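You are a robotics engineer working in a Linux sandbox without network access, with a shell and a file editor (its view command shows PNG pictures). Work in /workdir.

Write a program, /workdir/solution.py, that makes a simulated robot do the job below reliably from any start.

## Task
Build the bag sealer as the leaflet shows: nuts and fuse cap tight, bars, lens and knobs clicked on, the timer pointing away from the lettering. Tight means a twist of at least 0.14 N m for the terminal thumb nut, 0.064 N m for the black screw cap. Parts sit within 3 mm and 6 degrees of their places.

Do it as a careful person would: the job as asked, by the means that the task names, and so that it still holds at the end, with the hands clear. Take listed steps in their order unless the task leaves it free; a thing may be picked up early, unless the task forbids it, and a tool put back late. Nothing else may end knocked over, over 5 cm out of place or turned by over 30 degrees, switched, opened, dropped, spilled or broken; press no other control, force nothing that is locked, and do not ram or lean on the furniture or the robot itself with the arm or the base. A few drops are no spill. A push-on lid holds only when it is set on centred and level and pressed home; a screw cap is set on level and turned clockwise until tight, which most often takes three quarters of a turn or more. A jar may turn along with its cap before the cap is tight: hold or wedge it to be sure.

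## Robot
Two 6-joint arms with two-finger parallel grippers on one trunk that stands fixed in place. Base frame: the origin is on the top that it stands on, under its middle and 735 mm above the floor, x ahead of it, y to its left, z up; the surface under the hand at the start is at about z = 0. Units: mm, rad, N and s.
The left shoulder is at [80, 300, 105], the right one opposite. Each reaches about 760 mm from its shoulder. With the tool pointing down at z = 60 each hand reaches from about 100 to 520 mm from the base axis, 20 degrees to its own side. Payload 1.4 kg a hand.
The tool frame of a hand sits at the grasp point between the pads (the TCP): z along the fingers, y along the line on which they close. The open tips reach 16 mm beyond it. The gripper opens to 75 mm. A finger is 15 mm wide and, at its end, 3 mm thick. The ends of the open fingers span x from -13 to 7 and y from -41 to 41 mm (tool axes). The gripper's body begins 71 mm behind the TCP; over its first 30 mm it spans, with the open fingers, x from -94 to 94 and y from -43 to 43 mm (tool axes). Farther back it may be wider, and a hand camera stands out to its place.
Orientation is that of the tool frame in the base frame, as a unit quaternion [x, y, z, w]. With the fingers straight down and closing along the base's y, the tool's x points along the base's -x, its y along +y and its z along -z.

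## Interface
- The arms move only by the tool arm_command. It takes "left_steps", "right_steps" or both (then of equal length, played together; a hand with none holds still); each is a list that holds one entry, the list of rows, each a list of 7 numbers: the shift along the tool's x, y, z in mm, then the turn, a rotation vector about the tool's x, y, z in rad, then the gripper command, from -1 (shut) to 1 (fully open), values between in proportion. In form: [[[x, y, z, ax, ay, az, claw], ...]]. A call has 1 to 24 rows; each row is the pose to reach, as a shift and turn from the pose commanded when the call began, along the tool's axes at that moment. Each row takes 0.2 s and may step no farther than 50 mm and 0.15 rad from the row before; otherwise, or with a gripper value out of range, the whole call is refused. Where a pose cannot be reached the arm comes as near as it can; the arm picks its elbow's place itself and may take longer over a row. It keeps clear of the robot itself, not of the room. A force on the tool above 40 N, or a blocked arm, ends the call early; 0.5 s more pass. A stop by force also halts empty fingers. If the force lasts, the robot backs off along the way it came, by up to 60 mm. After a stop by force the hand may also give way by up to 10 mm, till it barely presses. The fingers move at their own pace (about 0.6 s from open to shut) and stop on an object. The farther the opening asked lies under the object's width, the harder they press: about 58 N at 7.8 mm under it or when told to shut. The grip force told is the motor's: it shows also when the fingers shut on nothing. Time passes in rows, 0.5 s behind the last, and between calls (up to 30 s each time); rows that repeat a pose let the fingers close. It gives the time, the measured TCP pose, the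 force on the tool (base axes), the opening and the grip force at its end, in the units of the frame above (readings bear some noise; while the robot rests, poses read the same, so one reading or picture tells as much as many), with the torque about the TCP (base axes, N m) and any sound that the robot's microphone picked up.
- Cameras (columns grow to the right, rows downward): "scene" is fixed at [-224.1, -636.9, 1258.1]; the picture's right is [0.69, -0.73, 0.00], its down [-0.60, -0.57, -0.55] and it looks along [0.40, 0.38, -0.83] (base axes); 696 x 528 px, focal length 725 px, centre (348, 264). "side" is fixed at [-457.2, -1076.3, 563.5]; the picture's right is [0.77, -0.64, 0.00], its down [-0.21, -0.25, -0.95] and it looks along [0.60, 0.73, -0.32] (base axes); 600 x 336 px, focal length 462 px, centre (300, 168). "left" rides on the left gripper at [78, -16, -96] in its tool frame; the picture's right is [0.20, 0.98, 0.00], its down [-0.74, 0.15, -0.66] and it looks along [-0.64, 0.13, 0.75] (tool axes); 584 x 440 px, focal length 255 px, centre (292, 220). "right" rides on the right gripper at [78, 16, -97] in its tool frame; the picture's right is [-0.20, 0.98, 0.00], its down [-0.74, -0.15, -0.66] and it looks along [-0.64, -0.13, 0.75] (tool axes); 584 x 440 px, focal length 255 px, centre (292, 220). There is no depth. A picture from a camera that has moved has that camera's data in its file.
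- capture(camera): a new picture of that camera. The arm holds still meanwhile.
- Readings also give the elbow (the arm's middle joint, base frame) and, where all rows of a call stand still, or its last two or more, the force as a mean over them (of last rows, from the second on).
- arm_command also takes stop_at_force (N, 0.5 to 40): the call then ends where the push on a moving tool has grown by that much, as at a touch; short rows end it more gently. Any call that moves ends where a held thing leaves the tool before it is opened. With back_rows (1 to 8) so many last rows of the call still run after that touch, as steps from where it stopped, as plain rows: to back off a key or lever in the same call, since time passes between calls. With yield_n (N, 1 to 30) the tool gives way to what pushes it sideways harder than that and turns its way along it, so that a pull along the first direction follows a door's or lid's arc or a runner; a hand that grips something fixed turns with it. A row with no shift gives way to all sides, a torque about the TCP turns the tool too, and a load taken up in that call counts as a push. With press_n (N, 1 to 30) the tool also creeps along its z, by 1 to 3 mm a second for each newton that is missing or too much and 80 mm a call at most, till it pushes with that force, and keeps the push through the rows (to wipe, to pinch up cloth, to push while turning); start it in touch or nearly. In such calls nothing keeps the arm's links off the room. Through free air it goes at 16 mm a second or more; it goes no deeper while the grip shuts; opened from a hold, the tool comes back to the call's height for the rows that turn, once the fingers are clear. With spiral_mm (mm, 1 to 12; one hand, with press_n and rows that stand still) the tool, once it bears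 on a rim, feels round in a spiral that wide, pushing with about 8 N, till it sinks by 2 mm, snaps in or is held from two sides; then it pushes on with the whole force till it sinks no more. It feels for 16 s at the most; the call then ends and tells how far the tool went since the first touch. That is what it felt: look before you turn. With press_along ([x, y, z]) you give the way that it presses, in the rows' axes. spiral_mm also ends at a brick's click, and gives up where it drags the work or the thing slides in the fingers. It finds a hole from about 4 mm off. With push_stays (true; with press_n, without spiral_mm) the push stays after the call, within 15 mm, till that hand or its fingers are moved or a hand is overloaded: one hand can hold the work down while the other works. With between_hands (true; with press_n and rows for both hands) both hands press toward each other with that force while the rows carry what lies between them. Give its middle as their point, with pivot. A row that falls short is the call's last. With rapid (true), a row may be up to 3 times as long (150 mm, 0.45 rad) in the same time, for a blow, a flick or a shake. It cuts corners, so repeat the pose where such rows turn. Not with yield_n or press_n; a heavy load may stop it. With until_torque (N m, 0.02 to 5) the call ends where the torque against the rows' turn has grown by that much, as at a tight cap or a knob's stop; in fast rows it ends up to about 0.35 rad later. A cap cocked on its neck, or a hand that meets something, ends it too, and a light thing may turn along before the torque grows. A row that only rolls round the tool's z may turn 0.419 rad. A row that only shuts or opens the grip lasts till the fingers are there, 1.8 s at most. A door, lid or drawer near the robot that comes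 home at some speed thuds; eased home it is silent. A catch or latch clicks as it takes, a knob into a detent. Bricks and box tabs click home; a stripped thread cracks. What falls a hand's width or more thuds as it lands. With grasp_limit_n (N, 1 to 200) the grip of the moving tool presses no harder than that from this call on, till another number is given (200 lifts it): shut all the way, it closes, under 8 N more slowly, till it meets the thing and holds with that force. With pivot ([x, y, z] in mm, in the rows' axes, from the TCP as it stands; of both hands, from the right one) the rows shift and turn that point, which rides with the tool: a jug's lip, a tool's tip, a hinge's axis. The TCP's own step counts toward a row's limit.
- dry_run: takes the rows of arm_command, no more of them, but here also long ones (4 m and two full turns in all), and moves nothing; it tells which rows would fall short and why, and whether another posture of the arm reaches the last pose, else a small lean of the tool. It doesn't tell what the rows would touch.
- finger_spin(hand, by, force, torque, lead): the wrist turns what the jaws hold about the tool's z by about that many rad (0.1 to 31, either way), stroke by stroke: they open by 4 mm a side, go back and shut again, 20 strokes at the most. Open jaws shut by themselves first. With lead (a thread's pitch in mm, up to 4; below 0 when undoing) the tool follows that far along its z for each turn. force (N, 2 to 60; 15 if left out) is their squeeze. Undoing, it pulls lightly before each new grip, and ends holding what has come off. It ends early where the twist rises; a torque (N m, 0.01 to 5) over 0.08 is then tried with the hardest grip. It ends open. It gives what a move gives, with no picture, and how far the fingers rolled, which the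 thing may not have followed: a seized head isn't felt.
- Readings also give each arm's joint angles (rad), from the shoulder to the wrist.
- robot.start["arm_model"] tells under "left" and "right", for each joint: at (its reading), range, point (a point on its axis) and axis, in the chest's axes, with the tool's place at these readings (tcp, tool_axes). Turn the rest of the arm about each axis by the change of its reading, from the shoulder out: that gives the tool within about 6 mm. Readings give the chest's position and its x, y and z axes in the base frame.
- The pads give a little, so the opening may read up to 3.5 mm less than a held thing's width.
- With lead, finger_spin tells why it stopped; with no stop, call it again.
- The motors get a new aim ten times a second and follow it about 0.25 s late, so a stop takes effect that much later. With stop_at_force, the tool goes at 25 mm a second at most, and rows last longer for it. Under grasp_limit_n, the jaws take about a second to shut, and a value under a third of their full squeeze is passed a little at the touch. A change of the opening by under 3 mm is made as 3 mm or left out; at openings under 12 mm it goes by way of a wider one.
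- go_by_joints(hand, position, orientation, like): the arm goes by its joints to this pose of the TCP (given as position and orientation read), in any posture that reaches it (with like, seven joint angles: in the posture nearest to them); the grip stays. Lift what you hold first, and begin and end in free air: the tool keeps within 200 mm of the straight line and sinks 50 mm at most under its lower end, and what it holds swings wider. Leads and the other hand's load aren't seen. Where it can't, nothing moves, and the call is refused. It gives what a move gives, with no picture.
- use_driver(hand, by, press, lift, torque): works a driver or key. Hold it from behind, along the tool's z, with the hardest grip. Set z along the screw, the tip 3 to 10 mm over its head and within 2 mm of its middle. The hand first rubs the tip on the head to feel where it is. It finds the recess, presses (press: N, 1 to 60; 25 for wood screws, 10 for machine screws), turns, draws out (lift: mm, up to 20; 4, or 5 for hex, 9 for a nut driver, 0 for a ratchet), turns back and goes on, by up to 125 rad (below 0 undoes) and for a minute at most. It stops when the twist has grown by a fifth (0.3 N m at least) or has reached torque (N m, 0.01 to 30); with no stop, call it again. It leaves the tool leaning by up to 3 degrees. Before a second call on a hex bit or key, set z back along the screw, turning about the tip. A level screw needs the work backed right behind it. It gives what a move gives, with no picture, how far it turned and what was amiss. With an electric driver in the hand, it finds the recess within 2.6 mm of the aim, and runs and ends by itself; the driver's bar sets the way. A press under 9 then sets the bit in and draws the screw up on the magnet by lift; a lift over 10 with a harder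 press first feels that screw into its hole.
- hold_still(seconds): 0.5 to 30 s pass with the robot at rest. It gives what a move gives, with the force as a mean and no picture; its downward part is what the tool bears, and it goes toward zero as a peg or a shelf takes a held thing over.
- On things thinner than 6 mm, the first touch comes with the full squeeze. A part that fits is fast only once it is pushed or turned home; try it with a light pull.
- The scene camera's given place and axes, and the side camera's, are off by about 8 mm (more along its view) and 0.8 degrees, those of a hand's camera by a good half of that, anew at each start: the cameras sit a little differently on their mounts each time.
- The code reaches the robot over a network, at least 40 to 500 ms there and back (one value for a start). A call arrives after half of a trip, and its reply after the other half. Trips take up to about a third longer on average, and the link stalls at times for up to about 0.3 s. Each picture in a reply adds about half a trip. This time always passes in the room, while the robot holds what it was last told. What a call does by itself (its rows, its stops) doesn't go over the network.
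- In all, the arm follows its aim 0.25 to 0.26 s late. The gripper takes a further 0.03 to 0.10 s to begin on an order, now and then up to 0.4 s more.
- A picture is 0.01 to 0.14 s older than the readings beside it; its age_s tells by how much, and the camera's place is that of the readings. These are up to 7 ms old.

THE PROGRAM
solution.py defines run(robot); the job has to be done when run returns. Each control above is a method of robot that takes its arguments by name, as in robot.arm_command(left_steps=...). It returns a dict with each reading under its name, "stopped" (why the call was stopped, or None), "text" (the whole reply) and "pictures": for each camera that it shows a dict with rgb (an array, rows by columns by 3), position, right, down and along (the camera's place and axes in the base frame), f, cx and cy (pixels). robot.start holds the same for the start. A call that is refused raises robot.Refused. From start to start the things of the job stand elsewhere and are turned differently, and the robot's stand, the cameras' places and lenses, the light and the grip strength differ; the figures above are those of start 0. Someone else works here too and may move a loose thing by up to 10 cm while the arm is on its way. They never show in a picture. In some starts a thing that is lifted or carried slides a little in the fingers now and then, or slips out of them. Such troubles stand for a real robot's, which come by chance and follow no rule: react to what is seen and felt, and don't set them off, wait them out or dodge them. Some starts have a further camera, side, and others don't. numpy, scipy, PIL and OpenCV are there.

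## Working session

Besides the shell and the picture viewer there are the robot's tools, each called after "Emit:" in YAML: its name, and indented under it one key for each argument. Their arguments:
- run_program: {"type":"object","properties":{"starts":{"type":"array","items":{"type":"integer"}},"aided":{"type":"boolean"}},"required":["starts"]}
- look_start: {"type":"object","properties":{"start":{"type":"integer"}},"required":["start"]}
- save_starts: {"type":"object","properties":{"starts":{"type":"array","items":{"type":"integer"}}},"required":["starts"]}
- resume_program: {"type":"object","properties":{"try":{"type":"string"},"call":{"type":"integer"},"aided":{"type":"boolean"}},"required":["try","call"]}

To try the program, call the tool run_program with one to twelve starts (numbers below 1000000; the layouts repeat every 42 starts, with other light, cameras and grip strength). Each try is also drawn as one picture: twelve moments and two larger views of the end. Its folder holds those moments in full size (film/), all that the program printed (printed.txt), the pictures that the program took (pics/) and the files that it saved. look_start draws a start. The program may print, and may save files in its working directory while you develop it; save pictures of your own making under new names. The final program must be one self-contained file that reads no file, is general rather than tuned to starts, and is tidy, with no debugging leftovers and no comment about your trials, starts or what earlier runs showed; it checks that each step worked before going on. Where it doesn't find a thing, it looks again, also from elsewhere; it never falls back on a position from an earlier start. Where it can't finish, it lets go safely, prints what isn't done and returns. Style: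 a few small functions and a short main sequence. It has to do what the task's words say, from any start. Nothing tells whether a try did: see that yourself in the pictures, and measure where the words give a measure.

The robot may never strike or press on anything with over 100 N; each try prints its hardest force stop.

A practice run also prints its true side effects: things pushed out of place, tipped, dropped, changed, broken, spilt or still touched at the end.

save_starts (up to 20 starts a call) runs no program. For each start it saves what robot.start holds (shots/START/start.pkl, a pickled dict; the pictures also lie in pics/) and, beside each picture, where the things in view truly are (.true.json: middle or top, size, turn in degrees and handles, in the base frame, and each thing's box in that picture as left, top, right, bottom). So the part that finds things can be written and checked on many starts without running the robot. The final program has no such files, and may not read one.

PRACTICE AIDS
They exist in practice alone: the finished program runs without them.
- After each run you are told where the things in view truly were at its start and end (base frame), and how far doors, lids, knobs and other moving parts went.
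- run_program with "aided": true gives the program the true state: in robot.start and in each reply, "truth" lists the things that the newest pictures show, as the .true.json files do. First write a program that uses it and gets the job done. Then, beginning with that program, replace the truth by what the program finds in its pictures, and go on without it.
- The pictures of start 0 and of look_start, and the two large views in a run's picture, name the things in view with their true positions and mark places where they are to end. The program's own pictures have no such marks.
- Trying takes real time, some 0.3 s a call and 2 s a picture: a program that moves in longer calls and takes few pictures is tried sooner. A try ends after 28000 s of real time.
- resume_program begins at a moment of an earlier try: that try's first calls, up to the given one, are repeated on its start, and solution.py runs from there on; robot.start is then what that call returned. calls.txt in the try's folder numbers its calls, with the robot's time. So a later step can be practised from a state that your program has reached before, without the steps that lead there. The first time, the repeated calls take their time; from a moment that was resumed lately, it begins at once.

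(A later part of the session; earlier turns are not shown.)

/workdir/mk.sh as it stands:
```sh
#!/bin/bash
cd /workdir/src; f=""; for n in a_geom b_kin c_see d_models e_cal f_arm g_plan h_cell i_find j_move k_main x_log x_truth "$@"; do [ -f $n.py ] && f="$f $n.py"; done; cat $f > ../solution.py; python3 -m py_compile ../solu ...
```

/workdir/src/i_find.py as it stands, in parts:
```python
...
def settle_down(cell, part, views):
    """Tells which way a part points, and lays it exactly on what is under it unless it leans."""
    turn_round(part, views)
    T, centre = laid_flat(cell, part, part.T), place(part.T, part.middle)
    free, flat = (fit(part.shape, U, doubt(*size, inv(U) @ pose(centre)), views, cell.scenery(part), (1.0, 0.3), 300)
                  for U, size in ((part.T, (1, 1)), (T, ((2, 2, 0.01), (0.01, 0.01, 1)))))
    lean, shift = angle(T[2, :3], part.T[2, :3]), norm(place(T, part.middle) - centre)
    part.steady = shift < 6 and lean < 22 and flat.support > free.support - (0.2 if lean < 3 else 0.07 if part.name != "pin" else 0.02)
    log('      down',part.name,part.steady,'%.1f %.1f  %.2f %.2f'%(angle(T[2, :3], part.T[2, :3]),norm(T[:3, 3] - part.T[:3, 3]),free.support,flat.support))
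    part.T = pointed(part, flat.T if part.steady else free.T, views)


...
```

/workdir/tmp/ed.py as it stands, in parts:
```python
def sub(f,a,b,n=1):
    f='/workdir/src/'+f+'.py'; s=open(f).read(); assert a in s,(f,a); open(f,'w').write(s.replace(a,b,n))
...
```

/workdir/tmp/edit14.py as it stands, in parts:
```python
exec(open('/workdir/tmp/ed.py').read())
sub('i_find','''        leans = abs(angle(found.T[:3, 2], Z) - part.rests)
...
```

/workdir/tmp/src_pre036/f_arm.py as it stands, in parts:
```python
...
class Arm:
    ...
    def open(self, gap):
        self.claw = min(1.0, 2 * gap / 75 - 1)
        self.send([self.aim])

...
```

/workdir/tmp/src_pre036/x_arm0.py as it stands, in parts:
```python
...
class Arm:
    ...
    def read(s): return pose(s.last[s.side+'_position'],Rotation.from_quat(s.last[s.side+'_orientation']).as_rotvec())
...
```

```bash
cd /workdir && python3 - <<'EOF'
exec(open('/workdir/tmp/ed.py').read())
sub('i_find',"(T, ((2, 2, 0.01), (0.01, 0.01, 1)))))","(T, ((4, 4, 0.01), (0.01, 0.01, 1)))))")
sub('i_find','''    part.steady = shift < 6 and lean < 22 and flat.support > free.support - (0.2 if lean < 3 else 0.07 if part.name != "pin" else 0.02)
''','''    favour = 0.2 if lean < 3 else {"pin": 0.02, "spring": 0.15}.get(part.name, 0.07)
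    part.steady = shift < 6 and lean < 24 and flat.support > free.support - favour
''')
EOF
cat src/f_arm.py src/e_cal.py
```

```text
# ---------------------------------------------------------------- one arm

# by how many mrad each motor trails: on its own, and more for each 300 mm at which its joint bears the wrist
FRICTION = np.array([[7.5, -3.85, 2, 8.4, 13, 13], [0, 21.1, 15.2, 34, 0, 0]])
SAG = np.array([[0, 1, -2.5, 0, 0, 0], [0, -3.5, 0, 0, 0, 0]])
STIFFNESS = np.array([80, 80, 80, 10, 10, 10]) * 1000
UP = np.array([0, -1.0, 0, 0, 0, 0])


class Trouble(Exception):
    """A step did not work."""


class Arm:
    """An arm and its camera. Poses are true ones, except for read and aim, which are those of the motors."""

    def __init__(self, robot, side):
        self.robot, self.side, self.sign, self.flaws = robot, side, 1 if side == "left" else -1, FLAW_MEAN
        self.chain = Chain(robot.start["arm_model"][side], np.array(robot.start["chest position"]))
        self.claw, self.extra, self.sounds, self.refused = 1.0, np.zeros((2, 2, 6)), "", []
        self.note(robot.start)
        self.aim = self.read
        self.given = self.mount = inv(self.read) @ camera_pose(robot.start["pictures"][side])
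        self.gain, self.offset = np.ones(3), np.eye(4)
        self.other = self.load = self.grip = self.source = self.hold = self.taken = None

    def note(self, reply):
        side = self.side
        self.q = np.array(reply[side + "_joint angles"])[JOINTS]
        self.read = pose(reply[side + "_position"], Rotation.from_quat(reply[side + "_orientation"]).as_rotvec())
        self.gap, self.reply = reply[side + "_finger_gap"], reply
        self.sounds += str(reply.get("heard", ""))
        heard(self)

    def flaw(self, q):
        return moved(np.eye(4), flaw_slopes(self.chain, q) @ self.flaws)

    @property
    def lag(self):
        return np.linalg.lstsq(self.chain.jacobian(self.q), twist(inv(self.read) @ self.aim), rcond=None)[0]

    @property
    def geared(self):
        """The reading, less the play of the gears toward the side that each motor pulls to."""
        return moved(self.read, -self.chain.jacobian(self.q) @ (PLAY * np.tanh(self.lag / 0.004)))

    @property
    def tool(self):
        return self.offset @ self.geared @ self.flaw(self.q)

    @property
    def held(self):
        return self.tool @ self.hold

    @property
    def holds(self):
        return abs(self.gap - self.grip.width + 1) < 2.8

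    @property
    def clicked(self):
        return max(self.sounds.rfind("snap"), self.sounds.rfind("click")) > self.sounds.rfind("pop")

    def solve(self, poses, rounds=2):
        """The joint readings that truly bring the tool to these poses, and the room that the joints have left."""
        q, room = self.chain.solve(poses)
        for _ in range(rounds):
            q, room = self.chain.solve(inv(self.offset) @ poses @ inv(self.flaw(q)))
        return q, room

    def joints(self, tool):
        return self.solve(tool)[0][0]

    def forward(self, q):
        return self.offset @ self.chain.forward(q) @ self.flaw(q)

    def lead(self, q, way):
        """How far ahead the motors must aim for the joints to move this way against their friction."""
        _, axes, points = self.chain.links(q)
        lever = abs((np.cross(Z, points[..., 4:5, :] - points) * axes).sum(-1)) / 300
        return (way * np.maximum(FRICTION[0] + FRICTION[1] * lever, 7.5) + abs(way) * (SAG[0] + SAG[1] * lever)) / 1000

    def send(self, aims, **options):
        """Plays the aims as rows."""
        for first in range(0, len(aims), 24):
            rows = [[*map(float, twist(inv(self.aim) @ aim)), self.claw] for aim in aims[first:first + 24]]
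            self.note(self.robot.arm_command(**{self.side + "_steps": [rows]}, **options))
            self.aim = aims[first:first + 24][-1]
            if self.reply["stopped"] or "out of reach" in self.reply["text"]:
                short, self.aim, why = twist(inv(self.read) @ self.aim), self.read, self.reply["stopped"]
                self.anchor()
                if why or norm(short[:3]) > 25 or norm(short[3:]) > 0.2:
                    raise Trouble(f"the {self.side} arm was stopped: {why or 'out of reach'}")
            elif "leant" in self.reply["text"]:
                raise Trouble(f"the {self.side} arm touched something")

    def reaches(self, route, tool, gap):
        """Asks the robot whether the hand can come down from a route to a pose, with the lead that this takes, without meeting it."""
        route, q = np.array([self.q, *route]), self.joints(tool)
        marks = np.cumsum([0, *norm(np.diff(route, axis=0), axis=1)])
        path = np.transpose([np.interp(np.linspace(0, marks[-1], 15)[1:], marks, angles) for angles in route.T])
        path = np.vstack([path, q, q + 1.2 * self.lead(q, np.tanh((q - route[-1]) / 0.01))])
        steps = np.array([twist(inv(self.aim) @ T) for T in self.chain.forward(path)])
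        for last, step in itertools.pairwise(steps[:, 3:]):
            step[:] = min(step, step - 2 * np.pi * unit(step), key=lambda same: norm(same - last))
        rows = [[*map(float, step), min(1.0, 2 * gap / 75 - 1)] for step in steps]
        text = self.robot.dry_run(**{self.side + "_steps": [rows]})["text"]
        short = "15 (" in text or "16 (" in text
        self.refused += [tool] * short
        log('    dry',short,text[:150])
        return not short

    def play(self, path, **options):
        """Aims at these joint angles in turn, with rows put in between where a step is too long for one."""
        rows = [self.chain.solve(self.aim)[0][0]]
        for goal in path:
            step = twist(inv(self.chain.forward(rows[-1])) @ self.chain.forward(goal))
            rows += list(np.linspace(rows[-1], goal, int(max(norm(step[:3]) / 40, norm(step[3:]) / 0.145)) + 2)[1:])
        self.send(self.chain.forward(np.array(rows[1:])), **options)

    def follow(self, path, pace=30.0):
        """Goes through the joint angles of a path, easing in and out, at pace mm a row at most."""
        for goal in path:
            start = self.chain.solve(self.aim)[0][0]
            between = self.chain.forward(np.linspace(start, goal, 21))
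            steps = np.array([twist(inv(a) @ b) for a, b in zip(between, between[1:])])
            rows = int(25 * max(norm(steps[:, :3], axis=1).max() / pace, norm(steps[:, 3:], axis=1).max() / 0.14)) + 1
            share = np.arange(1, rows + 1) / rows
            share -= 0.22 * np.sin(2 * np.pi * share) / (2 * np.pi)
            self.play(start + np.outer(share, goal - start))

    def trace(self, path):
        """Runs through joint angles that lie close together, leading each joint past its friction."""
        self.play(path + self.lead(path, np.tanh(np.gradient(path, axis=0) / 0.003)))

    def open(self, gap):
        self.claw = min(1.0, 2 * gap / 75 - 1)
        self.send([self.aim])

    def shut(self, force):
        self.claw = -1.0
        self.send([self.aim], grasp_limit_n=force)

    def raised(self, tool, height):
        """The joint angles that lift a pose: straight up where the arm can, curving away from its foot if that is near, else by the shoulder."""
        outward = (tool[:3, 3] - self.chain.points[0]) * [1, 1, 0]
        away = np.clip(5 - norm(outward) / 30, 0, 1) * height * min(height / 80, 0.5) * unit(outward)
        q, room = self.solve(np.array([pose(height * Z + away) @ tool, tool]))
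        return q[0] if room[0] > 0.06 else q[1] + UP * height / max(norm(outward), 150)

    def creep(self, goal, pace=5.0):
        """Goes a short way to these joint angles, leading each joint past its friction."""
        change = goal - self.chain.solve(self.geared)[0][0]
        change *= abs(change) > 0.002
        rows = int(max(norm(self.chain.jacobian(self.q)[:3] @ change) / pace, abs(change).max() / 0.05)) + 1
        start = self.chain.solve(self.read)[0][0]
        ramp = start + np.outer(np.r_[1:rows + 1, rows] / rows, change)
        self.play(np.vstack([ramp + self.lead(ramp, np.sign(change)), start + change]))
        crept(self,start,change)

    def strain(self, force, torque=(0, 0, 0)):
        """How far beyond their places the motors must aim for the fingertips to exert a force and a torque."""
        force, torque = np.array([force, torque]) @ self.tool[:3, :3]
        return self.chain.jacobian(self.q).T @ np.r_[force, torque + np.cross(8 * Z, force)] / STIFFNESS

    def bear(self, strains):
        self.play(self.chain.solve(self.read)[0] + strains)

    def press(self, force):
        strain = self.strain(force)
        self.bear(np.array([(self.lag + strain) / 2, strain, strain, strain]))

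    def relax(self):
        for share in (0.5, 0, 0):
            self.bear(np.array([share * self.lag] * 2))

    def anchor(self):
        """Makes sure that the motors aim where they are thought to, which a stop or a press leaves in doubt."""
        with contextlib.suppress(self.robot.Refused):
            self.note(self.robot.go_by_joints(hand=self.side, position=self.aim[:3, 3].tolist(),
                                              orientation=Rotation.from_matrix(self.aim[:3, :3]).as_quat().tolist()))

    def settle(self, goal, points, tolerance, frame=np.eye(4)):
        """Brings points that ride with the tool to where they are at the goal: roughly, then with the wrist across the frame's z."""
        self.extra[0] = 0
        for _ in range(10):
            tool, J = self.tool, self.chain.jacobian(self.q)
            miss, error = (place(goal, points) - place(tool, points)) @ frame[:3, :3], twist(inv(tool) @ goal)
            across = norm(miss[:, :2], axis=1).max()
            if across > 3.5 or abs(miss[:, 2]).max() > 2.2 or norm(error[3:]) > 0.035:
                change = np.linalg.lstsq(J, error, rcond=None)[0]
                self.nudge(change * (abs(change) > 0.003))
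            elif across > tolerance:
                moves = (J[:3, 3:].T[:, None] + np.cross(J[3:, 3:].T[:, None], points)) @ tool[:3, :3].T @ frame[:3, :2]
                change = np.linalg.lstsq(np.vstack([moves.reshape(3, -1).T, np.diag([10, 10, 20])]),
                                         np.r_[miss[:, :2].ravel(), 0, 0, 0], rcond=None)[0]
                self.nudge(np.r_[0, 0, 0, change * (abs(change) > 0.0008)])
            else:
                log('    settled',_,'%.1f'%across,miss[:,2])
                return
        log('    UNSETTLED','%.1f'%across,miss[:,2],'extra',(self.extra*1000).reshape(4,6).round().astype(int).tolist())
        self.anchor()

    def nudge(self, change):
        """Turns the joints a little: by leading them past their friction, or for the least steps by a short kick."""
        J, before, way, lag = self.chain.jacobian(self.q), self.geared, np.sign(change), self.lag
        small = abs(change) < 0.006
        kind = small.astype(int), (change > 0).astype(int), range(6)
        lead = self.lead(self.q, way) * (1 + small) + way * self.extra[kind]
        rest = np.where((change == 0) & (abs(lag) < 0.005), lag, change)
        self.bear(np.array([rest + lead + 1.5 * small * change, *[rest + ~small * lead] * 2, rest, rest]))
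        short = way * (change - np.linalg.lstsq(J, twist(inv(before) @ self.geared), rcond=None)[0])
        nudged(self,change,short*way,lag,lead,self.extra[kind])
        self.extra[kind] = np.minimum(self.extra[kind] + np.clip(np.where(small, 1.2, 0.5) * short, -0.004, 0.004), 0.025)

    def look(self):
        picture = self.robot.capture(camera=self.side)["pictures"][self.side]
        view = View(picture, self.gain, self.tool @ self.mount, [(fingers(self.gap, 0.7), inv(self.mount))])
        view.arm, view.read, view.slopes = self, self.geared, flaw_slopes(self.chain, self.q)
        return view


def camera_pose(picture):
    axes = np.transpose([picture[name] for name in ("right", "down", "along")])
    return pose(picture["position"], Rotation.from_matrix(axes).as_rotvec())


# ---------------------------------------------------------------- calibration of the arms on the things that stand still

FLAW_MEAN = np.r_[np.zeros(6), 0.006, 0.005, 0.014, 0, 0, -1, 0, -0.013, 0, np.zeros(6)]
FLAW_SIZE = np.r_[0.02, 0.01, 0.01, 0.035, 0.03, 0.04, [0.008] * 3, 5, 2.5, 1.2, 0.006, 0.006, 0.004, [0.7] * 3, [0.004] * 3]
PLAY = np.array([3.4, 1.2, 1.0, 1.2, 1.5, 2.3]) / 1000


def flaw_slopes(chain, q):
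    """How joint offsets, sag and a displaced base or hand put the tool off its reading."""
    T, axes, points = chain.links(q)
    J = chain.jacobian(q)
    lever = (np.cross(Z, T[..., None, :3, 3] - points) * axes).sum(-1)[..., None, :] / 300
    return np.concatenate([J, (J * lever)[..., 1:4], adjoint(inv(T) @ at(*chain.points[0, :2])), 0 * J + np.eye(6)], -1)
```

```bash
cd /workdir/tmp && export OMP_NUM_THREADS=1 && timeout 575 python3 allseek.py 034:36 035:66 035:45 034:31 035:69 034:37 035:44 035:51 035:66:2 034:35 035:42 030:25 | cut -c1-200
```

```text
034:36 45s  | nut3
035:66 79s  | insulator2 bar10 timer9 spring3
035:45 76s  | bar11
034:31 103s  | bar14 nut3
035:69 66s  | bar3 timer9
034:37 64s  | timer9
035:44 116s  | bar18
035:51 62s  | bar4
035:66:2 112s  | lever7 bar10 timer18 spring4
034:35 117s  | bar18 timer9
035:42 96s  | insulator3 bar12 nut4
030:25 65s  | insulator4 bar4
```

```bash
cd /workdir && ./mk.sh && cp -r src tmp/src_036 && wc solution.py
```

```text
  2035  13457 107754 solution.py
```

Emit:
run_program:
  starts: [87,93,108,43,46,47,48,50,53,54,55,56]
  aided: true

```text
start 87: the program ran to its end; ended at 1785 s after 1275 calls; force stops 0; side effects: none; picture: runs/036_start87/film.png
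truly, at the start (base frame, mm): sealer body middle [315.0, 116.0, 53.0], turned -94.0 degrees; white insulator bar middle [343.0, 435.0, 14.0], turned -90.0 degrees; heating strip middle [397.0, 435.0, 17.0], turned -90.0 degrees; brown non-stick cover middle [449.0, 435.0, 16.0], turned -90.0 degrees; return spring middle [139.0, 406.0, 21.0], turned -42.0 degrees; sealer arm middle [438.0, 95.0, 31.0], turned -95.0 degrees; red hinge pin middle [280.0, -247.0, 15.0], turned 120.0 degrees; terminal thumb nut middle [228.0, 509.0, 7.0], turned -61.0 degrees; terminal thumb nut middle [341.0, 551.0, 9.0], turned -168.0 degrees; clamp bar middle [392.0, -184.0, 13.0], turned 92.0 degrees; clamp bar middle [453.0, -170.0, 21.0], turned -90.0 degrees; black push knob middle [431.0, -278.0, 23.0], turned 92.0 degrees; black screw cap middle [297.0, -185.0, 18.0], turned -122.0 degrees; orange lamp lens middle [285.0, -293.0, 14.0], turned 176.0 degrees; white timer knob middle [340.0, -121.0, 15.0], turned 155.0 degrees; sealer fittings tray middle [365.0, -205.0, 9.0], turned -90.0 degrees
truly, at the end (base frame, mm): sealer body middle [315.0, 116.0, 53.0], turned -94.0 degrees; white insulator bar middle [322.0, 48.0, 70.0], turned 86.0 degrees; heating strip middle [367.0, 48.0, 62.0], turned 127.0 degrees; brown non-stick cover middle [450.0, 436.0, 16.0], turned -90.0 degrees; return spring middle [139.0, 406.0, 21.0], turned -42.0 degrees; sealer arm middle [438.0, 95.0, 31.0], turned -95.0 degrees; red hinge pin middle [280.0, -247.0, 15.0], turned 120.0 degrees; terminal thumb nut middle [228.0, 509.0, 7.0], turned -61.0 degrees; terminal thumb nut middle [341.0, 551.0, 9.0], turned -168.0 degrees; clamp bar middle [392.0, -184.0, 13.0], turned 92.0 degrees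; clamp bar middle [453.0, -170.0, 21.0], turned -90.0 degrees; black push knob middle [431.0, -278.0, 23.0], turned 92.0 degrees; black screw cap middle [297.0, -185.0, 18.0], turned -122.0 degrees; orange lamp lens middle [285.0, -293.0, 14.0], turned 176.0 degrees; white timer knob middle [340.0, -121.0, 15.0], turned 155.0 degrees; sealer parts tray middle [366.0, 436.0, 9.0], turned -90.0 degrees
Stopped, as DEV CAP. Not done: strip, nut, nut, cover, bar, bar, spring, fuse, timer, lens, cap, lever, pin, knob

start 93: the program ran to its end; ended at 1785 s after 1135 calls; force stops 0; side effects: none; picture: runs/036_start93/film.png
truly, at the start (base frame, mm): sealer body middle [248.0, 74.0, 53.0], turned -86.0 degrees; white insulator bar middle [346.0, 400.0, 14.0], turned -90.0 degrees; heating strip middle [400.0, 401.0, 17.0], turned -90.0 degrees; brown non-stick cover middle [453.0, 375.0, 16.0], turned 74.0 degrees; return spring middle [200.0, 322.0, 21.0], turned -178.0 degrees; sealer arm middle [399.0, 65.0, 31.0], turned -99.0 degrees; red hinge pin middle [335.0, -354.0, 14.0], turned 33.0 degrees; terminal thumb nut middle [261.0, 475.0, 13.0], turned 96.0 degrees; terminal thumb nut middle [293.0, 400.0, 13.0], turned -90.0 degrees; clamp bar middle [405.0, -220.0, 21.0], turned -90.0 degrees; clamp bar middle [453.0, -220.0, 21.0], turned -90.0 degrees; black push knob middle [440.0, -315.0, 23.0], turned -90.0 degrees; black screw cap middle [346.0, -268.0, 18.0], turned 87.0 degrees; orange lamp lens middle [192.0, -219.0, 8.0], turned 105.0 degrees; white timer knob middle [343.0, -215.0, 15.0], turned -90.0 degrees; sealer fittings tray middle [365.0, -255.0, 9.0], turned -90.0 degrees
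truly, at the end (base frame, mm): sealer body middle [248.0, 74.0, 53.0], turned -86.0 degrees; white insulator bar middle [265.0, 7.0, 70.0], turned 94.0 degrees; heating strip middle [265.0, 6.0, 80.0], turned 94.0 degrees; brown non-stick cover middle [265.0, 7.0, 72.0], turned -86.0 degrees; return spring middle [256.0, 122.0, 83.0], turned 66.0 degrees; sealer arm middle [257.0, 102.0, 118.0], turned -86.0 degrees; red hinge pin middle [242.0, 224.0, 92.0], turned -86.0 degrees; terminal thumb nut middle [271.0, -75.0, 89.0], turned -6.0 degrees; terminal thumb nut middle [259.0, 89.0, 89.0], turned 151.0 degrees; clamp bar middle [284.0, 9.0, 79.0], turned -86.0 degrees; clamp bar middle [246.0, 6.0, 79.0], turned -86.0 degrees; black push knob middle [264.0, -29.0, 163.0], turned -25.0 degrees; black screw cap middle [208.0, 111.0, 83.0], turned -162.0 degrees; orange lamp lens middle [209.0, 59.0, 70.0], turned 15.0 degrees; white timer knob middle [208.0, 169.0, 73.0], turned -86.0 degrees; sealer parts tray middle [368.0, 401.0, 9.0], turned -90.0 degrees

start 108: the program ran to its end; ended at 2821 s after 1742 calls; force stops 0; side effects: none; picture: runs/036_start108/film.png
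truly, at the start (base frame, mm): sealer body middle [251.0, -43.0, 53.0], turned -87.0 degrees; white insulator bar middle [331.0, 315.0, 14.0], turned -91.0 degrees; heating strip middle [385.0, 314.0, 17.0], turned -91.0 degrees; brown non-stick cover middle [437.0, 314.0, 16.0], turned -91.0 degrees; return spring middle [328.0, 164.0, 21.0], turned -151.0 degrees; sealer arm middle [418.0, 10.0, 31.0], turned -76.0 degrees; red hinge pin middle [393.0, -226.0, 9.0], turned -86.0 degrees; fuse middle [285.0, -290.0, 22.0], turned -90.0 degrees; terminal thumb nut middle [494.0, 307.0, 7.0], turned 87.0 degrees; terminal thumb nut middle [270.0, 338.0, 13.0], turned -125.0 degrees; clamp bar middle [388.0, -319.0, 13.0], turned -90.0 degrees; clamp bar middle [453.0, -320.0, 21.0], turned -90.0 degrees; black push knob middle [230.0, -370.0, 17.0], turned 77.0 degrees; black screw cap middle [298.0, -354.0, 18.0], turned 87.0 degrees; orange lamp lens middle [463.0, -402.0, 14.0], turned -147.0 degrees; white timer knob middle [381.0, -440.0, 15.0], turned -178.0 degrees
truly, at the end (base frame, mm): sealer body middle [251.0, -43.0, 53.0], turned -87.0 degrees; white insulator bar middle [267.0, -110.0, 70.0], turned 93.0 degrees; heating strip middle [267.0, -109.0, 80.0], turned 93.0 degrees; brown non-stick cover middle [268.0, -110.0, 72.0], turned 93.0 degrees; sealer arm middle [261.0, -15.0, 118.0], turned -88.0 degrees; red hinge pin middle [249.0, 108.0, 92.0], turned 91.0 degrees; fuse middle [212.0, -5.0, 78.0], turned 168.0 degrees; terminal thumb nut middle [263.0, -28.0, 89.0], turned -9.0 degrees; terminal thumb nut middle [271.0, -192.0, 89.0], turned 178.0 degrees; clamp bar middle [286.0, -109.0, 79.0], turned -87.0 degrees; clamp bar middle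 [248.0, -111.0, 79.0], turned 93.0 degrees; black push knob middle [266.0, -146.0, 163.0], turned -144.0 degrees; black screw cap middle [212.0, -5.0, 83.0], turned 10.0 degrees; orange lamp lens middle [212.0, -57.0, 70.0], turned -73.0 degrees; white timer knob middle [213.0, 54.0, 73.0], turned -89.0 degrees; sealer fittings tray middle [365.0, -355.0, 9.0], turned -90.0 degrees

start 43: the program ran to its end; ended at 2097 s after 1329 calls; force stops 0; side effects: none; picture: runs/036_start43/film.png
truly, at the start (base frame, mm): sealer body middle [238.0, 60.0, 53.0], turned -115.0 degrees; white insulator bar middle [343.0, 398.0, 14.0], turned -91.0 degrees; heating strip middle [397.0, 396.0, 17.0], turned -91.0 degrees; brown non-stick cover middle [449.0, 395.0, 16.0], turned -91.0 degrees; return spring middle [259.0, 378.0, 27.0], turned -177.0 degrees; sealer arm middle [421.0, 110.0, 31.0], turned -81.0 degrees; red hinge pin middle [365.0, -349.0, 15.0], turned -7.0 degrees; terminal thumb nut middle [470.0, 314.0, 13.0], turned 84.0 degrees; terminal thumb nut middle [269.0, 491.0, 13.0], turned -137.0 degrees; clamp bar middle [405.0, -220.0, 21.0], turned -90.0 degrees; clamp bar middle [453.0, -220.0, 21.0], turned -90.0 degrees; black push knob middle [440.0, -315.0, 23.0], turned -90.0 degrees; black screw cap middle [218.0, -200.0, 12.0], turned 180.0 degrees; orange lamp lens middle [288.0, -333.0, 14.0], turned -27.0 degrees; white timer knob middle [344.0, -189.0, 15.0], turned -135.0 degrees; sealer fittings tray middle [365.0, -255.0, 9.0], turned -90.0 degrees
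truly, at the end (base frame, mm): sealer body middle [238.0, 60.0, 53.0], turned -115.0 degrees; white insulator bar middle [220.0, -7.0, 70.0], turned 65.0 degrees; heating strip middle [220.0, -6.0, 80.0], turned 65.0 degrees; brown non-stick cover middle [221.0, -6.0, 72.0], turned 65.0 degrees; return spring middle [269.0, 98.0, 83.0], turned 97.0 degrees; sealer arm middle [261.0, 79.0, 118.0], turned -115.0 degrees; red hinge pin middle [307.0, 194.0, 92.0], turned -115.0 degrees; terminal thumb nut middle [255.0, 68.0, 89.0], turned -21.0 degrees; terminal thumb nut middle [185.0, -81.0, 89.0], turned 17.0 degrees; clamp bar middle [203.0, 2.0, 79.0], turned -115.0 degrees; clamp bar middle [237.0, -14.0, 79.0], turned -115.0 degrees; black push knob middle [205.0, -39.0, 163.0], turned -54.0 degrees; black screw cap middle [222.0, 112.0, 83.0], turned 106.0 degrees; orange lamp lens middle [197.0, 66.0, 70.0], turned 52.0 degrees; white timer knob middle [250.0, 163.0, 73.0], turned -112.0 degrees; sealer parts tray middle [365.0, 397.0, 9.0], turned -91.0 degrees

start 46: the program ran to its end; ended at 2194 s after 1278 calls; force stops 0; side effects: none; picture: runs/036_start46/film.png
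truly, at the start (base frame, mm): sealer body middle [292.0, -21.0, 53.0], turned -98.0 degrees; white insulator bar middle [343.0, 285.0, 14.0], turned -90.0 degrees; heating strip middle [397.0, 285.0, 17.0], turned -90.0 degrees; brown non-stick cover middle [449.0, 285.0, 16.0], turned -90.0 degrees; sealer arm middle [417.0, 0.0, 31.0], turned -89.0 degrees; red hinge pin middle [379.0, -441.0, 15.0], turned -77.0 degrees; fuse middle [276.0, -336.0, 22.0], turned -77.0 degrees; terminal thumb nut middle [273.0, 348.0, 13.0], turned -36.0 degrees; terminal thumb nut middle [494.0, 260.0, 9.0], turned 24.0 degrees; clamp bar middle [400.0, -338.0, 21.0], turned -77.0 degrees; clamp bar middle [447.0, -327.0, 21.0], turned -77.0 degrees; black push knob middle [456.0, -423.0, 23.0], turned -77.0 degrees; black screw cap middle [374.0, -398.0, 18.0], turned -92.0 degrees; orange lamp lens middle [340.0, -293.0, 14.0], turned -171.0 degrees; white timer knob middle [313.0, -339.0, 15.0], turned -164.0 degrees; sealer parts tray middle [365.0, 285.0, 9.0], turned -90.0 degrees
truly, at the end (base frame, mm): sealer body middle [292.0, -21.0, 53.0], turned -98.0 degrees; white insulator bar middle [295.0, -90.0, 70.0], turned -97.0 degrees; heating strip middle [295.0, -90.0, 80.0], turned -98.0 degrees; brown non-stick cover middle [294.0, -90.0, 72.0], turned -97.0 degrees; return spring middle [310.0, 24.0, 83.0], turned 41.0 degrees; sealer arm middle [307.0, 4.0, 118.0], turned -98.0 degrees; red hinge pin middle [317.0, 127.0, 92.0], turned -97.0 degrees; terminal thumb nut middle [305.0, -9.0, 89.0], turned -93.0 degrees; terminal thumb nut middle [284.0, -171.0, 89.0], turned -92.0 degrees; clamp bar middle [276.0, -88.0, 79.0], turned 83.0 degrees; clamp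 bar middle [313.0, -93.0, 79.0], turned 82.0 degrees; black push knob middle [290.0, -125.0, 163.0], turned -8.0 degrees; black screw cap middle [260.0, 23.0, 83.0], turned -170.0 degrees; orange lamp lens middle [250.0, -28.0, 70.0], turned 131.0 degrees; white timer knob middle [272.0, 80.0, 73.0], turned -97.0 degrees; sealer fittings tray middle [369.0, -381.0, 9.0], turned -77.0 degrees

start 47: the program ran to its end; ended at 3130 s after 1861 calls; force stops 0; side effects: none; picture: runs/036_start47/film.png
truly, at the start (base frame, mm): sealer body middle [325.0, 133.0, 53.0], turned -91.0 degrees; white insulator bar middle [363.0, 461.0, 14.0], turned -84.0 degrees; heating strip middle [416.0, 467.0, 17.0], turned -84.0 degrees; brown non-stick cover middle [468.0, 472.0, 16.0], turned -84.0 degrees; return spring middle [142.0, 347.0, 21.0], turned 77.0 degrees; sealer arm middle [463.0, 124.0, 31.0], turned -86.0 degrees; red hinge pin middle [333.0, -289.0, 15.0], turned 107.0 degrees; terminal thumb nut middle [278.0, 496.0, 13.0], turned 95.0 degrees; terminal thumb nut middle [469.0, 388.0, 13.0], turned 29.0 degrees; clamp bar middle [394.0, -163.0, 21.0], turned -93.0 degrees; clamp bar middle [442.0, -165.0, 21.0], turned -93.0 degrees; black push knob middle [425.0, -276.0, 23.0], turned 129.0 degrees; black screw cap middle [253.0, -265.0, 18.0], turned 176.0 degrees; orange lamp lens middle [303.0, -214.0, 14.0], turned -96.0 degrees; white timer knob middle [252.0, -193.0, 15.0], turned -92.0 degrees; sealer fittings tray middle [352.0, -196.0, 9.0], turned -93.0 degrees
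truly, at the end (base frame, mm): sealer body middle [325.0, 133.0, 53.0], turned -91.0 degrees; white insulator bar middle [335.0, 64.0, 70.0], turned 89.0 degrees; heating strip middle [336.0, 65.0, 80.0], turned 89.0 degrees; brown non-stick cover middle [336.0, 64.0, 72.0], turned 89.0 degrees; return spring middle [338.0, 180.0, 83.0], turned 106.0 degrees; sealer arm middle [336.0, 159.0, 118.0], turned -91.0 degrees; red hinge pin middle [333.0, 283.0, 92.0], turned -91.0 degrees; terminal thumb nut middle [334.0, -18.0, 89.0], turned 176.0 degrees; terminal thumb nut middle [337.0, 146.0, 89.0], turned 14.0 degrees; clamp bar middle [317.0, 65.0, 79.0], turned -91.0 degrees; clamp bar middle [354.0, 64.0, 79.0], turned -91.0 degrees; black push knob middle [332.0, 29.0, 162.0], turned -142.0 degrees; black screw cap middle [288.0, 173.0, 83.0], turned -166.0 degrees; orange lamp lens middle [285.0, 121.0, 70.0], turned -92.0 degrees; white timer knob middle [293.0, 231.0, 73.0], turned -91.0 degrees; sealer parts tray middle [384.0, 463.0, 9.0], turned -84.0 degrees

start 48: the program ran to its end; ended at 2963 s after 1743 calls; force stops 0; side effects: none; picture: runs/036_start48/film.png
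truly, at the start (base frame, mm): sealer body middle [279.0, 63.0, 53.0], turned -89.0 degrees; white insulator bar middle [364.0, 400.0, 14.0], turned -84.0 degrees; heating strip middle [417.0, 405.0, 17.0], turned -84.0 degrees; brown non-stick cover middle [470.0, 365.0, 16.0], turned -82.0 degrees; return spring middle [285.0, 276.0, 21.0], turned -128.0 degrees; sealer arm middle [409.0, 42.0, 31.0], turned -81.0 degrees; red hinge pin middle [309.0, -335.0, 15.0], turned 19.0 degrees; terminal thumb nut middle [282.0, 417.0, 13.0], turned -80.0 degrees; terminal thumb nut middle [484.0, 474.0, 13.0], turned -19.0 degrees; clamp bar middle [387.0, -229.0, 21.0], turned -88.0 degrees; clamp bar middle [435.0, -227.0, 21.0], turned -88.0 degrees; black push knob middle [441.0, -352.0, 23.0], turned 136.0 degrees; black screw cap middle [268.0, -260.0, 21.0], turned -88.0 degrees; orange lamp lens middle [563.0, -265.0, 8.0], turned -164.0 degrees; white timer knob middle [342.0, -236.0, 15.0], turned -115.0 degrees; sealer fittings tray middle [348.0, -266.0, 9.0], turned -88.0 degrees
truly, at the end (base frame, mm): sealer body middle [279.0, 63.0, 53.0], turned -89.0 degrees; white insulator bar middle [293.0, -4.0, 70.0], turned 91.0 degrees; heating strip middle [293.0, -4.0, 80.0], turned 91.0 degrees; brown non-stick cover middle [294.0, -5.0, 72.0], turned 91.0 degrees; return spring middle [290.0, 110.0, 83.0], turned -147.0 degrees; sealer arm middle [290.0, 90.0, 118.0], turned -89.0 degrees; red hinge pin middle [282.0, 213.0, 92.0], turned -88.0 degrees; terminal thumb nut middle [291.0, 77.0, 89.0], turned 178.0 degrees; terminal thumb nut middle [295.0, -87.0, 89.0], turned -138.0 degrees; clamp bar middle [274.0, -5.0, 79.0], turned -89.0 degrees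; clamp bar middle [312.0, -4.0, 79.0], turned -89.0 degrees; black push knob middle [291.0, -40.0, 162.0], turned -134.0 degrees; black screw cap middle [242.0, 102.0, 83.0], turned 15.0 degrees; orange lamp lens middle [240.0, 50.0, 70.0], turned 116.0 degrees; white timer knob middle [244.0, 160.0, 73.0], turned -89.0 degrees; sealer parts tray middle [385.0, 402.0, 9.0], turned -84.0 degrees

start 50: the program ran to its end; ended at 2574 s after 1676 calls; force stops 0; side effects: none; picture: runs/036_start50/film.png
truly, at the start (base frame, mm): sealer body middle [216.0, 81.0, 53.0], turned -74.0 degrees; white insulator bar middle [293.0, 392.0, 14.0], turned -90.0 degrees; heating strip middle [347.0, 393.0, 17.0], turned -90.0 degrees; brown non-stick cover middle [399.0, 393.0, 16.0], turned -90.0 degrees; return spring middle [216.0, 311.0, 27.0], turned 60.0 degrees; sealer arm middle [365.0, 100.0, 31.0], turned -88.0 degrees; red hinge pin middle [262.0, -350.0, 15.0], turned 114.0 degrees; terminal thumb nut middle [420.0, 482.0, 13.0], turned -99.0 degrees; terminal thumb nut middle [218.0, 458.0, 13.0], turned 2.0 degrees; clamp bar middle [327.0, -213.0, 21.0], turned -80.0 degrees; clamp bar middle [375.0, -204.0, 21.0], turned -80.0 degrees; black push knob middle [398.0, -301.0, 23.0], turned 65.0 degrees; black screw cap middle [282.0, -275.0, 18.0], turned -175.0 degrees; orange lamp lens middle [199.0, -333.0, 14.0], turned 128.0 degrees; white timer knob middle [229.0, -262.0, 15.0], turned 15.0 degrees; sealer fittings tray middle [294.0, -254.0, 9.0], turned -80.0 degrees
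truly, at the end (base frame, mm): sealer body middle [216.0, 81.0, 53.0], turned -74.0 degrees; white insulator bar middle [247.0, 19.0, 70.0], turned 106.0 degrees; heating strip middle [246.0, 19.0, 80.0], turned 106.0 degrees; brown non-stick cover middle [247.0, 20.0, 72.0], turned 106.0 degrees; return spring middle [215.0, 130.0, 83.0], turned 60.0 degrees; sealer arm middle [220.0, 110.0, 118.0], turned -74.0 degrees; terminal thumb nut middle [224.0, 98.0, 89.0], turned 123.0 degrees; terminal thumb nut middle [270.0, -60.0, 89.0], turned -106.0 degrees; clamp bar middle [265.0, 24.0, 79.0], turned -74.0 degrees; clamp bar middle [229.0, 14.0, 79.0], turned -73.0 degrees; black push knob middle [254.0, -16.0, 163.0], turned 109.0 degrees; black screw cap middle [170.0, 109.0, 83.0], turned -165.0 degrees; orange lamp lens middle [181.0, 58.0, 70.0], turned 157.0 degrees; white timer knob middle [157.0, 166.0, 73.0], turned -73.0 degrees; sealer parts tray middle [315.0, 393.0, 9.0], turned -90.0 degrees; sealer fittings tray middle [294.0, -254.0, 9.0], turned -80.0 degrees

start 53: the program ran to its end; ended at 2430 s after 1434 calls; force stops 0; side effects: none; picture: runs/036_start53/film.png
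truly, at the start (base frame, mm): sealer body middle [317.0, 103.0, 53.0], turned -91.0 degrees; white insulator bar middle [351.0, 450.0, 14.0], turned -86.0 degrees; heating strip middle [404.0, 454.0, 17.0], turned -86.0 degrees; brown non-stick cover middle [456.0, 457.0, 16.0], turned -86.0 degrees; return spring middle [317.0, 374.0, 27.0], turned -4.0 degrees; sealer arm middle [445.0, 128.0, 31.0], turned -82.0 degrees; red hinge pin middle [255.0, -227.0, 15.0], turned -85.0 degrees; terminal thumb nut middle [280.0, 540.0, 13.0], turned -56.0 degrees; terminal thumb nut middle [263.0, 459.0, 13.0], turned -154.0 degrees; clamp bar middle [405.0, -170.0, 21.0], turned -90.0 degrees; clamp bar middle [453.0, -170.0, 21.0], turned -90.0 degrees; black push knob middle [440.0, -265.0, 23.0], turned -90.0 degrees; black screw cap middle [282.0, -288.0, 18.0], turned 55.0 degrees; orange lamp lens middle [323.0, -121.0, 14.0], turned 11.0 degrees; white timer knob middle [347.0, -199.0, 15.0], turned 95.0 degrees; sealer fittings tray middle [365.0, -205.0, 9.0], turned -90.0 degrees
truly, at the end (base frame, mm): sealer body middle [317.0, 102.0, 53.0], turned -91.0 degrees; white insulator bar middle [328.0, 35.0, 70.0], turned 89.0 degrees; heating strip middle [328.0, 34.0, 80.0], turned 89.0 degrees; brown non-stick cover middle [327.0, 34.0, 72.0], turned 89.0 degrees; return spring middle [330.0, 150.0, 83.0], turned -35.0 degrees; sealer arm middle [328.0, 129.0, 118.0], turned -91.0 degrees; red hinge pin middle [325.0, 253.0, 92.0], turned -92.0 degrees; terminal thumb nut middle [329.0, 116.0, 89.0], turned 137.0 degrees; terminal thumb nut middle [326.0, -48.0, 89.0], turned 114.0 degrees; clamp bar middle [309.0, 35.0, 79.0], turned -91.0 degrees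; clamp bar middle [346.0, 34.0, 79.0], turned -90.0 degrees; black push knob middle [324.0, -1.0, 162.0], turned -43.0 degrees; black screw cap middle [280.0, 143.0, 83.0], turned -168.0 degrees; white timer knob middle [285.0, 201.0, 73.0], turned -93.0 degrees; sealer parts tray middle [372.0, 452.0, 9.0], turned -86.0 degrees; sealer fittings tray middle [365.0, -205.0, 9.0], turned -90.0 degrees

start 54: the program ran to its end; ended at 2332 s after 1441 calls; force stops 0; side effects: none; picture: runs/036_start54/film.png
truly, at the start (base frame, mm): sealer body middle [257.0, 101.0, 53.0], turned -84.0 degrees; white insulator bar middle [355.0, 453.0, 14.0], turned -90.0 degrees; heating strip middle [409.0, 452.0, 17.0], turned -90.0 degrees; brown non-stick cover middle [449.0, 498.0, 16.0], turned 87.0 degrees; return spring middle [212.0, 321.0, 21.0], turned 145.0 degrees; sealer arm middle [434.0, 146.0, 31.0], turned -94.0 degrees; red hinge pin middle [337.0, -327.0, 15.0], turned -165.0 degrees; terminal thumb nut middle [237.0, 545.0, 10.0], turned 96.0 degrees; terminal thumb nut middle [302.0, 453.0, 13.0], turned -90.0 degrees; clamp bar middle [383.0, -180.0, 21.0], turned -89.0 degrees; clamp bar middle [431.0, -179.0, 21.0], turned -89.0 degrees; black push knob middle [414.0, -304.0, 23.0], turned 23.0 degrees; black screw cap middle [247.0, -239.0, 18.0], turned 26.0 degrees; orange lamp lens middle [304.0, -230.0, 14.0], turned -178.0 degrees; white timer knob middle [326.0, -133.0, 15.0], turned -178.0 degrees; sealer fittings tray middle [343.0, -215.0, 9.0], turned -89.0 degrees
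truly, at the end (base frame, mm): sealer body middle [258.0, 101.0, 53.0], turned -84.0 degrees; white insulator bar middle [277.0, 35.0, 70.0], turned 96.0 degrees; heating strip middle [277.0, 35.0, 80.0], turned 96.0 degrees; brown non-stick cover middle [278.0, 36.0, 72.0], turned -84.0 degrees; return spring middle [265.0, 149.0, 83.0], turned 46.0 degrees; sealer arm middle [266.0, 129.0, 118.0], turned -84.0 degrees; red hinge pin middle [248.0, 251.0, 92.0], turned -84.0 degrees; terminal thumb nut middle [285.0, -47.0, 89.0], turned -129.0 degrees; clamp bar middle [295.0, 37.0, 79.0], turned -84.0 degrees; clamp bar middle [258.0, 33.0, 79.0], turned -84.0 degrees; black push knob middle [278.0, -1.0, 162.0], turned 149.0 degrees; black screw cap middle [217.0, 137.0, 83.0], turned -42.0 degrees; orange lamp lens middle [219.0, 85.0, 70.0], turned -170.0 degrees; white timer knob middle [214.0, 195.0, 73.0], turned -84.0 degrees; sealer parts tray middle [377.0, 453.0, 9.0], turned -90.0 degrees; sealer fittings tray middle [343.0, -215.0, 9.0], turned -89.0 degrees

start 55: the program ran to its end; ended at 2287 s after 1351 calls; force stops 0; side effects: none; picture: runs/036_start55/film.png
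truly, at the start (base frame, mm): sealer body middle [246.0, 19.0, 53.0], turned -100.0 degrees; white insulator bar middle [343.0, 335.0, 14.0], turned -90.0 degrees; heating strip middle [397.0, 335.0, 17.0], turned -90.0 degrees; brown non-stick cover middle [449.0, 335.0, 16.0], turned -90.0 degrees; return spring middle [121.0, 222.0, 21.0], turned 55.0 degrees; sealer arm middle [413.0, 20.0, 31.0], turned -99.0 degrees; red hinge pin middle [275.0, -407.0, 15.0], turned -179.0 degrees; fuse middle [286.0, -248.0, 22.0], turned -96.0 degrees; terminal thumb nut middle [315.0, 449.0, 9.0], turned 38.0 degrees; terminal thumb nut middle [290.0, 335.0, 13.0], turned -90.0 degrees; clamp bar middle [402.0, -291.0, 21.0], turned -96.0 degrees; clamp bar middle [450.0, -296.0, 21.0], turned -96.0 degrees; black push knob middle [457.0, -385.0, 23.0], turned -99.0 degrees; black screw cap middle [389.0, -404.0, 18.0], turned -86.0 degrees; orange lamp lens middle [358.0, -345.0, 14.0], turned 151.0 degrees; white timer knob middle [329.0, -270.0, 15.0], turned 53.0 degrees
truly, at the end (base frame, mm): sealer body middle [246.0, 19.0, 53.0], turned -100.0 degrees; white insulator bar middle [246.0, -50.0, 70.0], turned 80.0 degrees; heating strip middle [245.0, -49.0, 80.0], turned 80.0 degrees; brown non-stick cover middle [247.0, -49.0, 72.0], turned 80.0 degrees; return spring middle [266.0, 64.0, 83.0], turned 120.0 degrees; sealer arm middle [263.0, 44.0, 118.0], turned -100.0 degrees; red hinge pin middle [278.0, 166.0, 92.0], turned -100.0 degrees; terminal thumb nut middle [232.0, -131.0, 89.0], turned -159.0 degrees; terminal thumb nut middle [260.0, 31.0, 89.0], turned 129.0 degrees; clamp bar middle [264.0, -53.0, 79.0], turned -100.0 degrees; clamp bar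 middle [227.0, -47.0, 79.0], turned -100.0 degrees; black push knob middle [240.0, -85.0, 163.0], turned -19.0 degrees; black screw cap middle [216.0, 65.0, 83.0], turned 126.0 degrees; orange lamp lens middle [204.0, 14.0, 70.0], turned -130.0 degrees; white timer knob middle [230.0, 121.0, 73.0], turned -99.0 degrees; sealer parts tray middle [365.0, 335.0, 9.0], turned -90.0 degrees

start 56: the program ran to its end; ended at 2642 s after 1700 calls; force stops 0; side effects: none; picture: runs/036_start56/film.png
truly, at the start (base frame, mm): sealer body middle [271.0, 64.0, 53.0], turned -81.0 degrees; white insulator bar middle [343.0, 385.0, 14.0], turned -90.0 degrees; heating strip middle [397.0, 385.0, 17.0], turned -90.0 degrees; brown non-stick cover middle [449.0, 385.0, 16.0], turned -90.0 degrees; return spring middle [149.0, 305.0, 21.0], turned 154.0 degrees; sealer arm middle [462.0, 68.0, 31.0], turned -81.0 degrees; red hinge pin middle [282.0, -369.0, 9.0], turned 88.0 degrees; terminal thumb nut middle [275.0, 416.0, 13.0], turned -67.0 degrees; terminal thumb nut middle [338.0, 499.0, 9.0], turned 20.0 degrees; clamp bar middle [405.0, -220.0, 21.0], turned -90.0 degrees; clamp bar middle [453.0, -220.0, 21.0], turned -90.0 degrees; black push knob middle [440.0, -315.0, 23.0], turned -90.0 degrees; black screw cap middle [292.0, -294.0, 18.0], turned 175.0 degrees; orange lamp lens middle [347.0, -179.0, 14.0], turned 48.0 degrees; white timer knob middle [358.0, -260.0, 15.0], turned 125.0 degrees; sealer fittings tray middle [365.0, -255.0, 9.0], turned -90.0 degrees
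truly, at the end (base frame, mm): sealer body middle [271.0, 64.0, 53.0], turned -82.0 degrees; white insulator bar middle [292.0, -1.0, 70.0], turned 98.0 degrees; heating strip middle [293.0, -1.0, 80.0], turned 98.0 degrees; brown non-stick cover middle [292.0, 0.0, 72.0], turned 98.0 degrees; return spring middle [276.0, 113.0, 83.0], turned -170.0 degrees; sealer arm middle [277.0, 92.0, 118.0], turned -82.0 degrees; red hinge pin middle [254.0, 214.0, 92.0], turned -80.0 degrees; terminal thumb nut middle [281.0, 80.0, 89.0], turned 150.0 degrees; clamp bar middle [311.0, 2.0, 79.0], turned -81.0 degrees; clamp bar middle [274.0, -4.0, 79.0], turned -82.0 degrees; black push knob middle [294.0, -37.0, 162.0], turned 8.0 degrees; black screw cap middle [228.0, 98.0, 83.0], turned 161.0 degrees; orange lamp lens middle [233.0, 47.0, 70.0], turned 87.0 degrees; white timer knob middle [224.0, 156.0, 73.0], turned -81.0 degrees; sealer parts tray middle [365.0, 385.0, 9.0], turned -90.0 degrees; sealer fittings tray middle [366.0, -251.0, 9.0], turned -91.0 degrees
```

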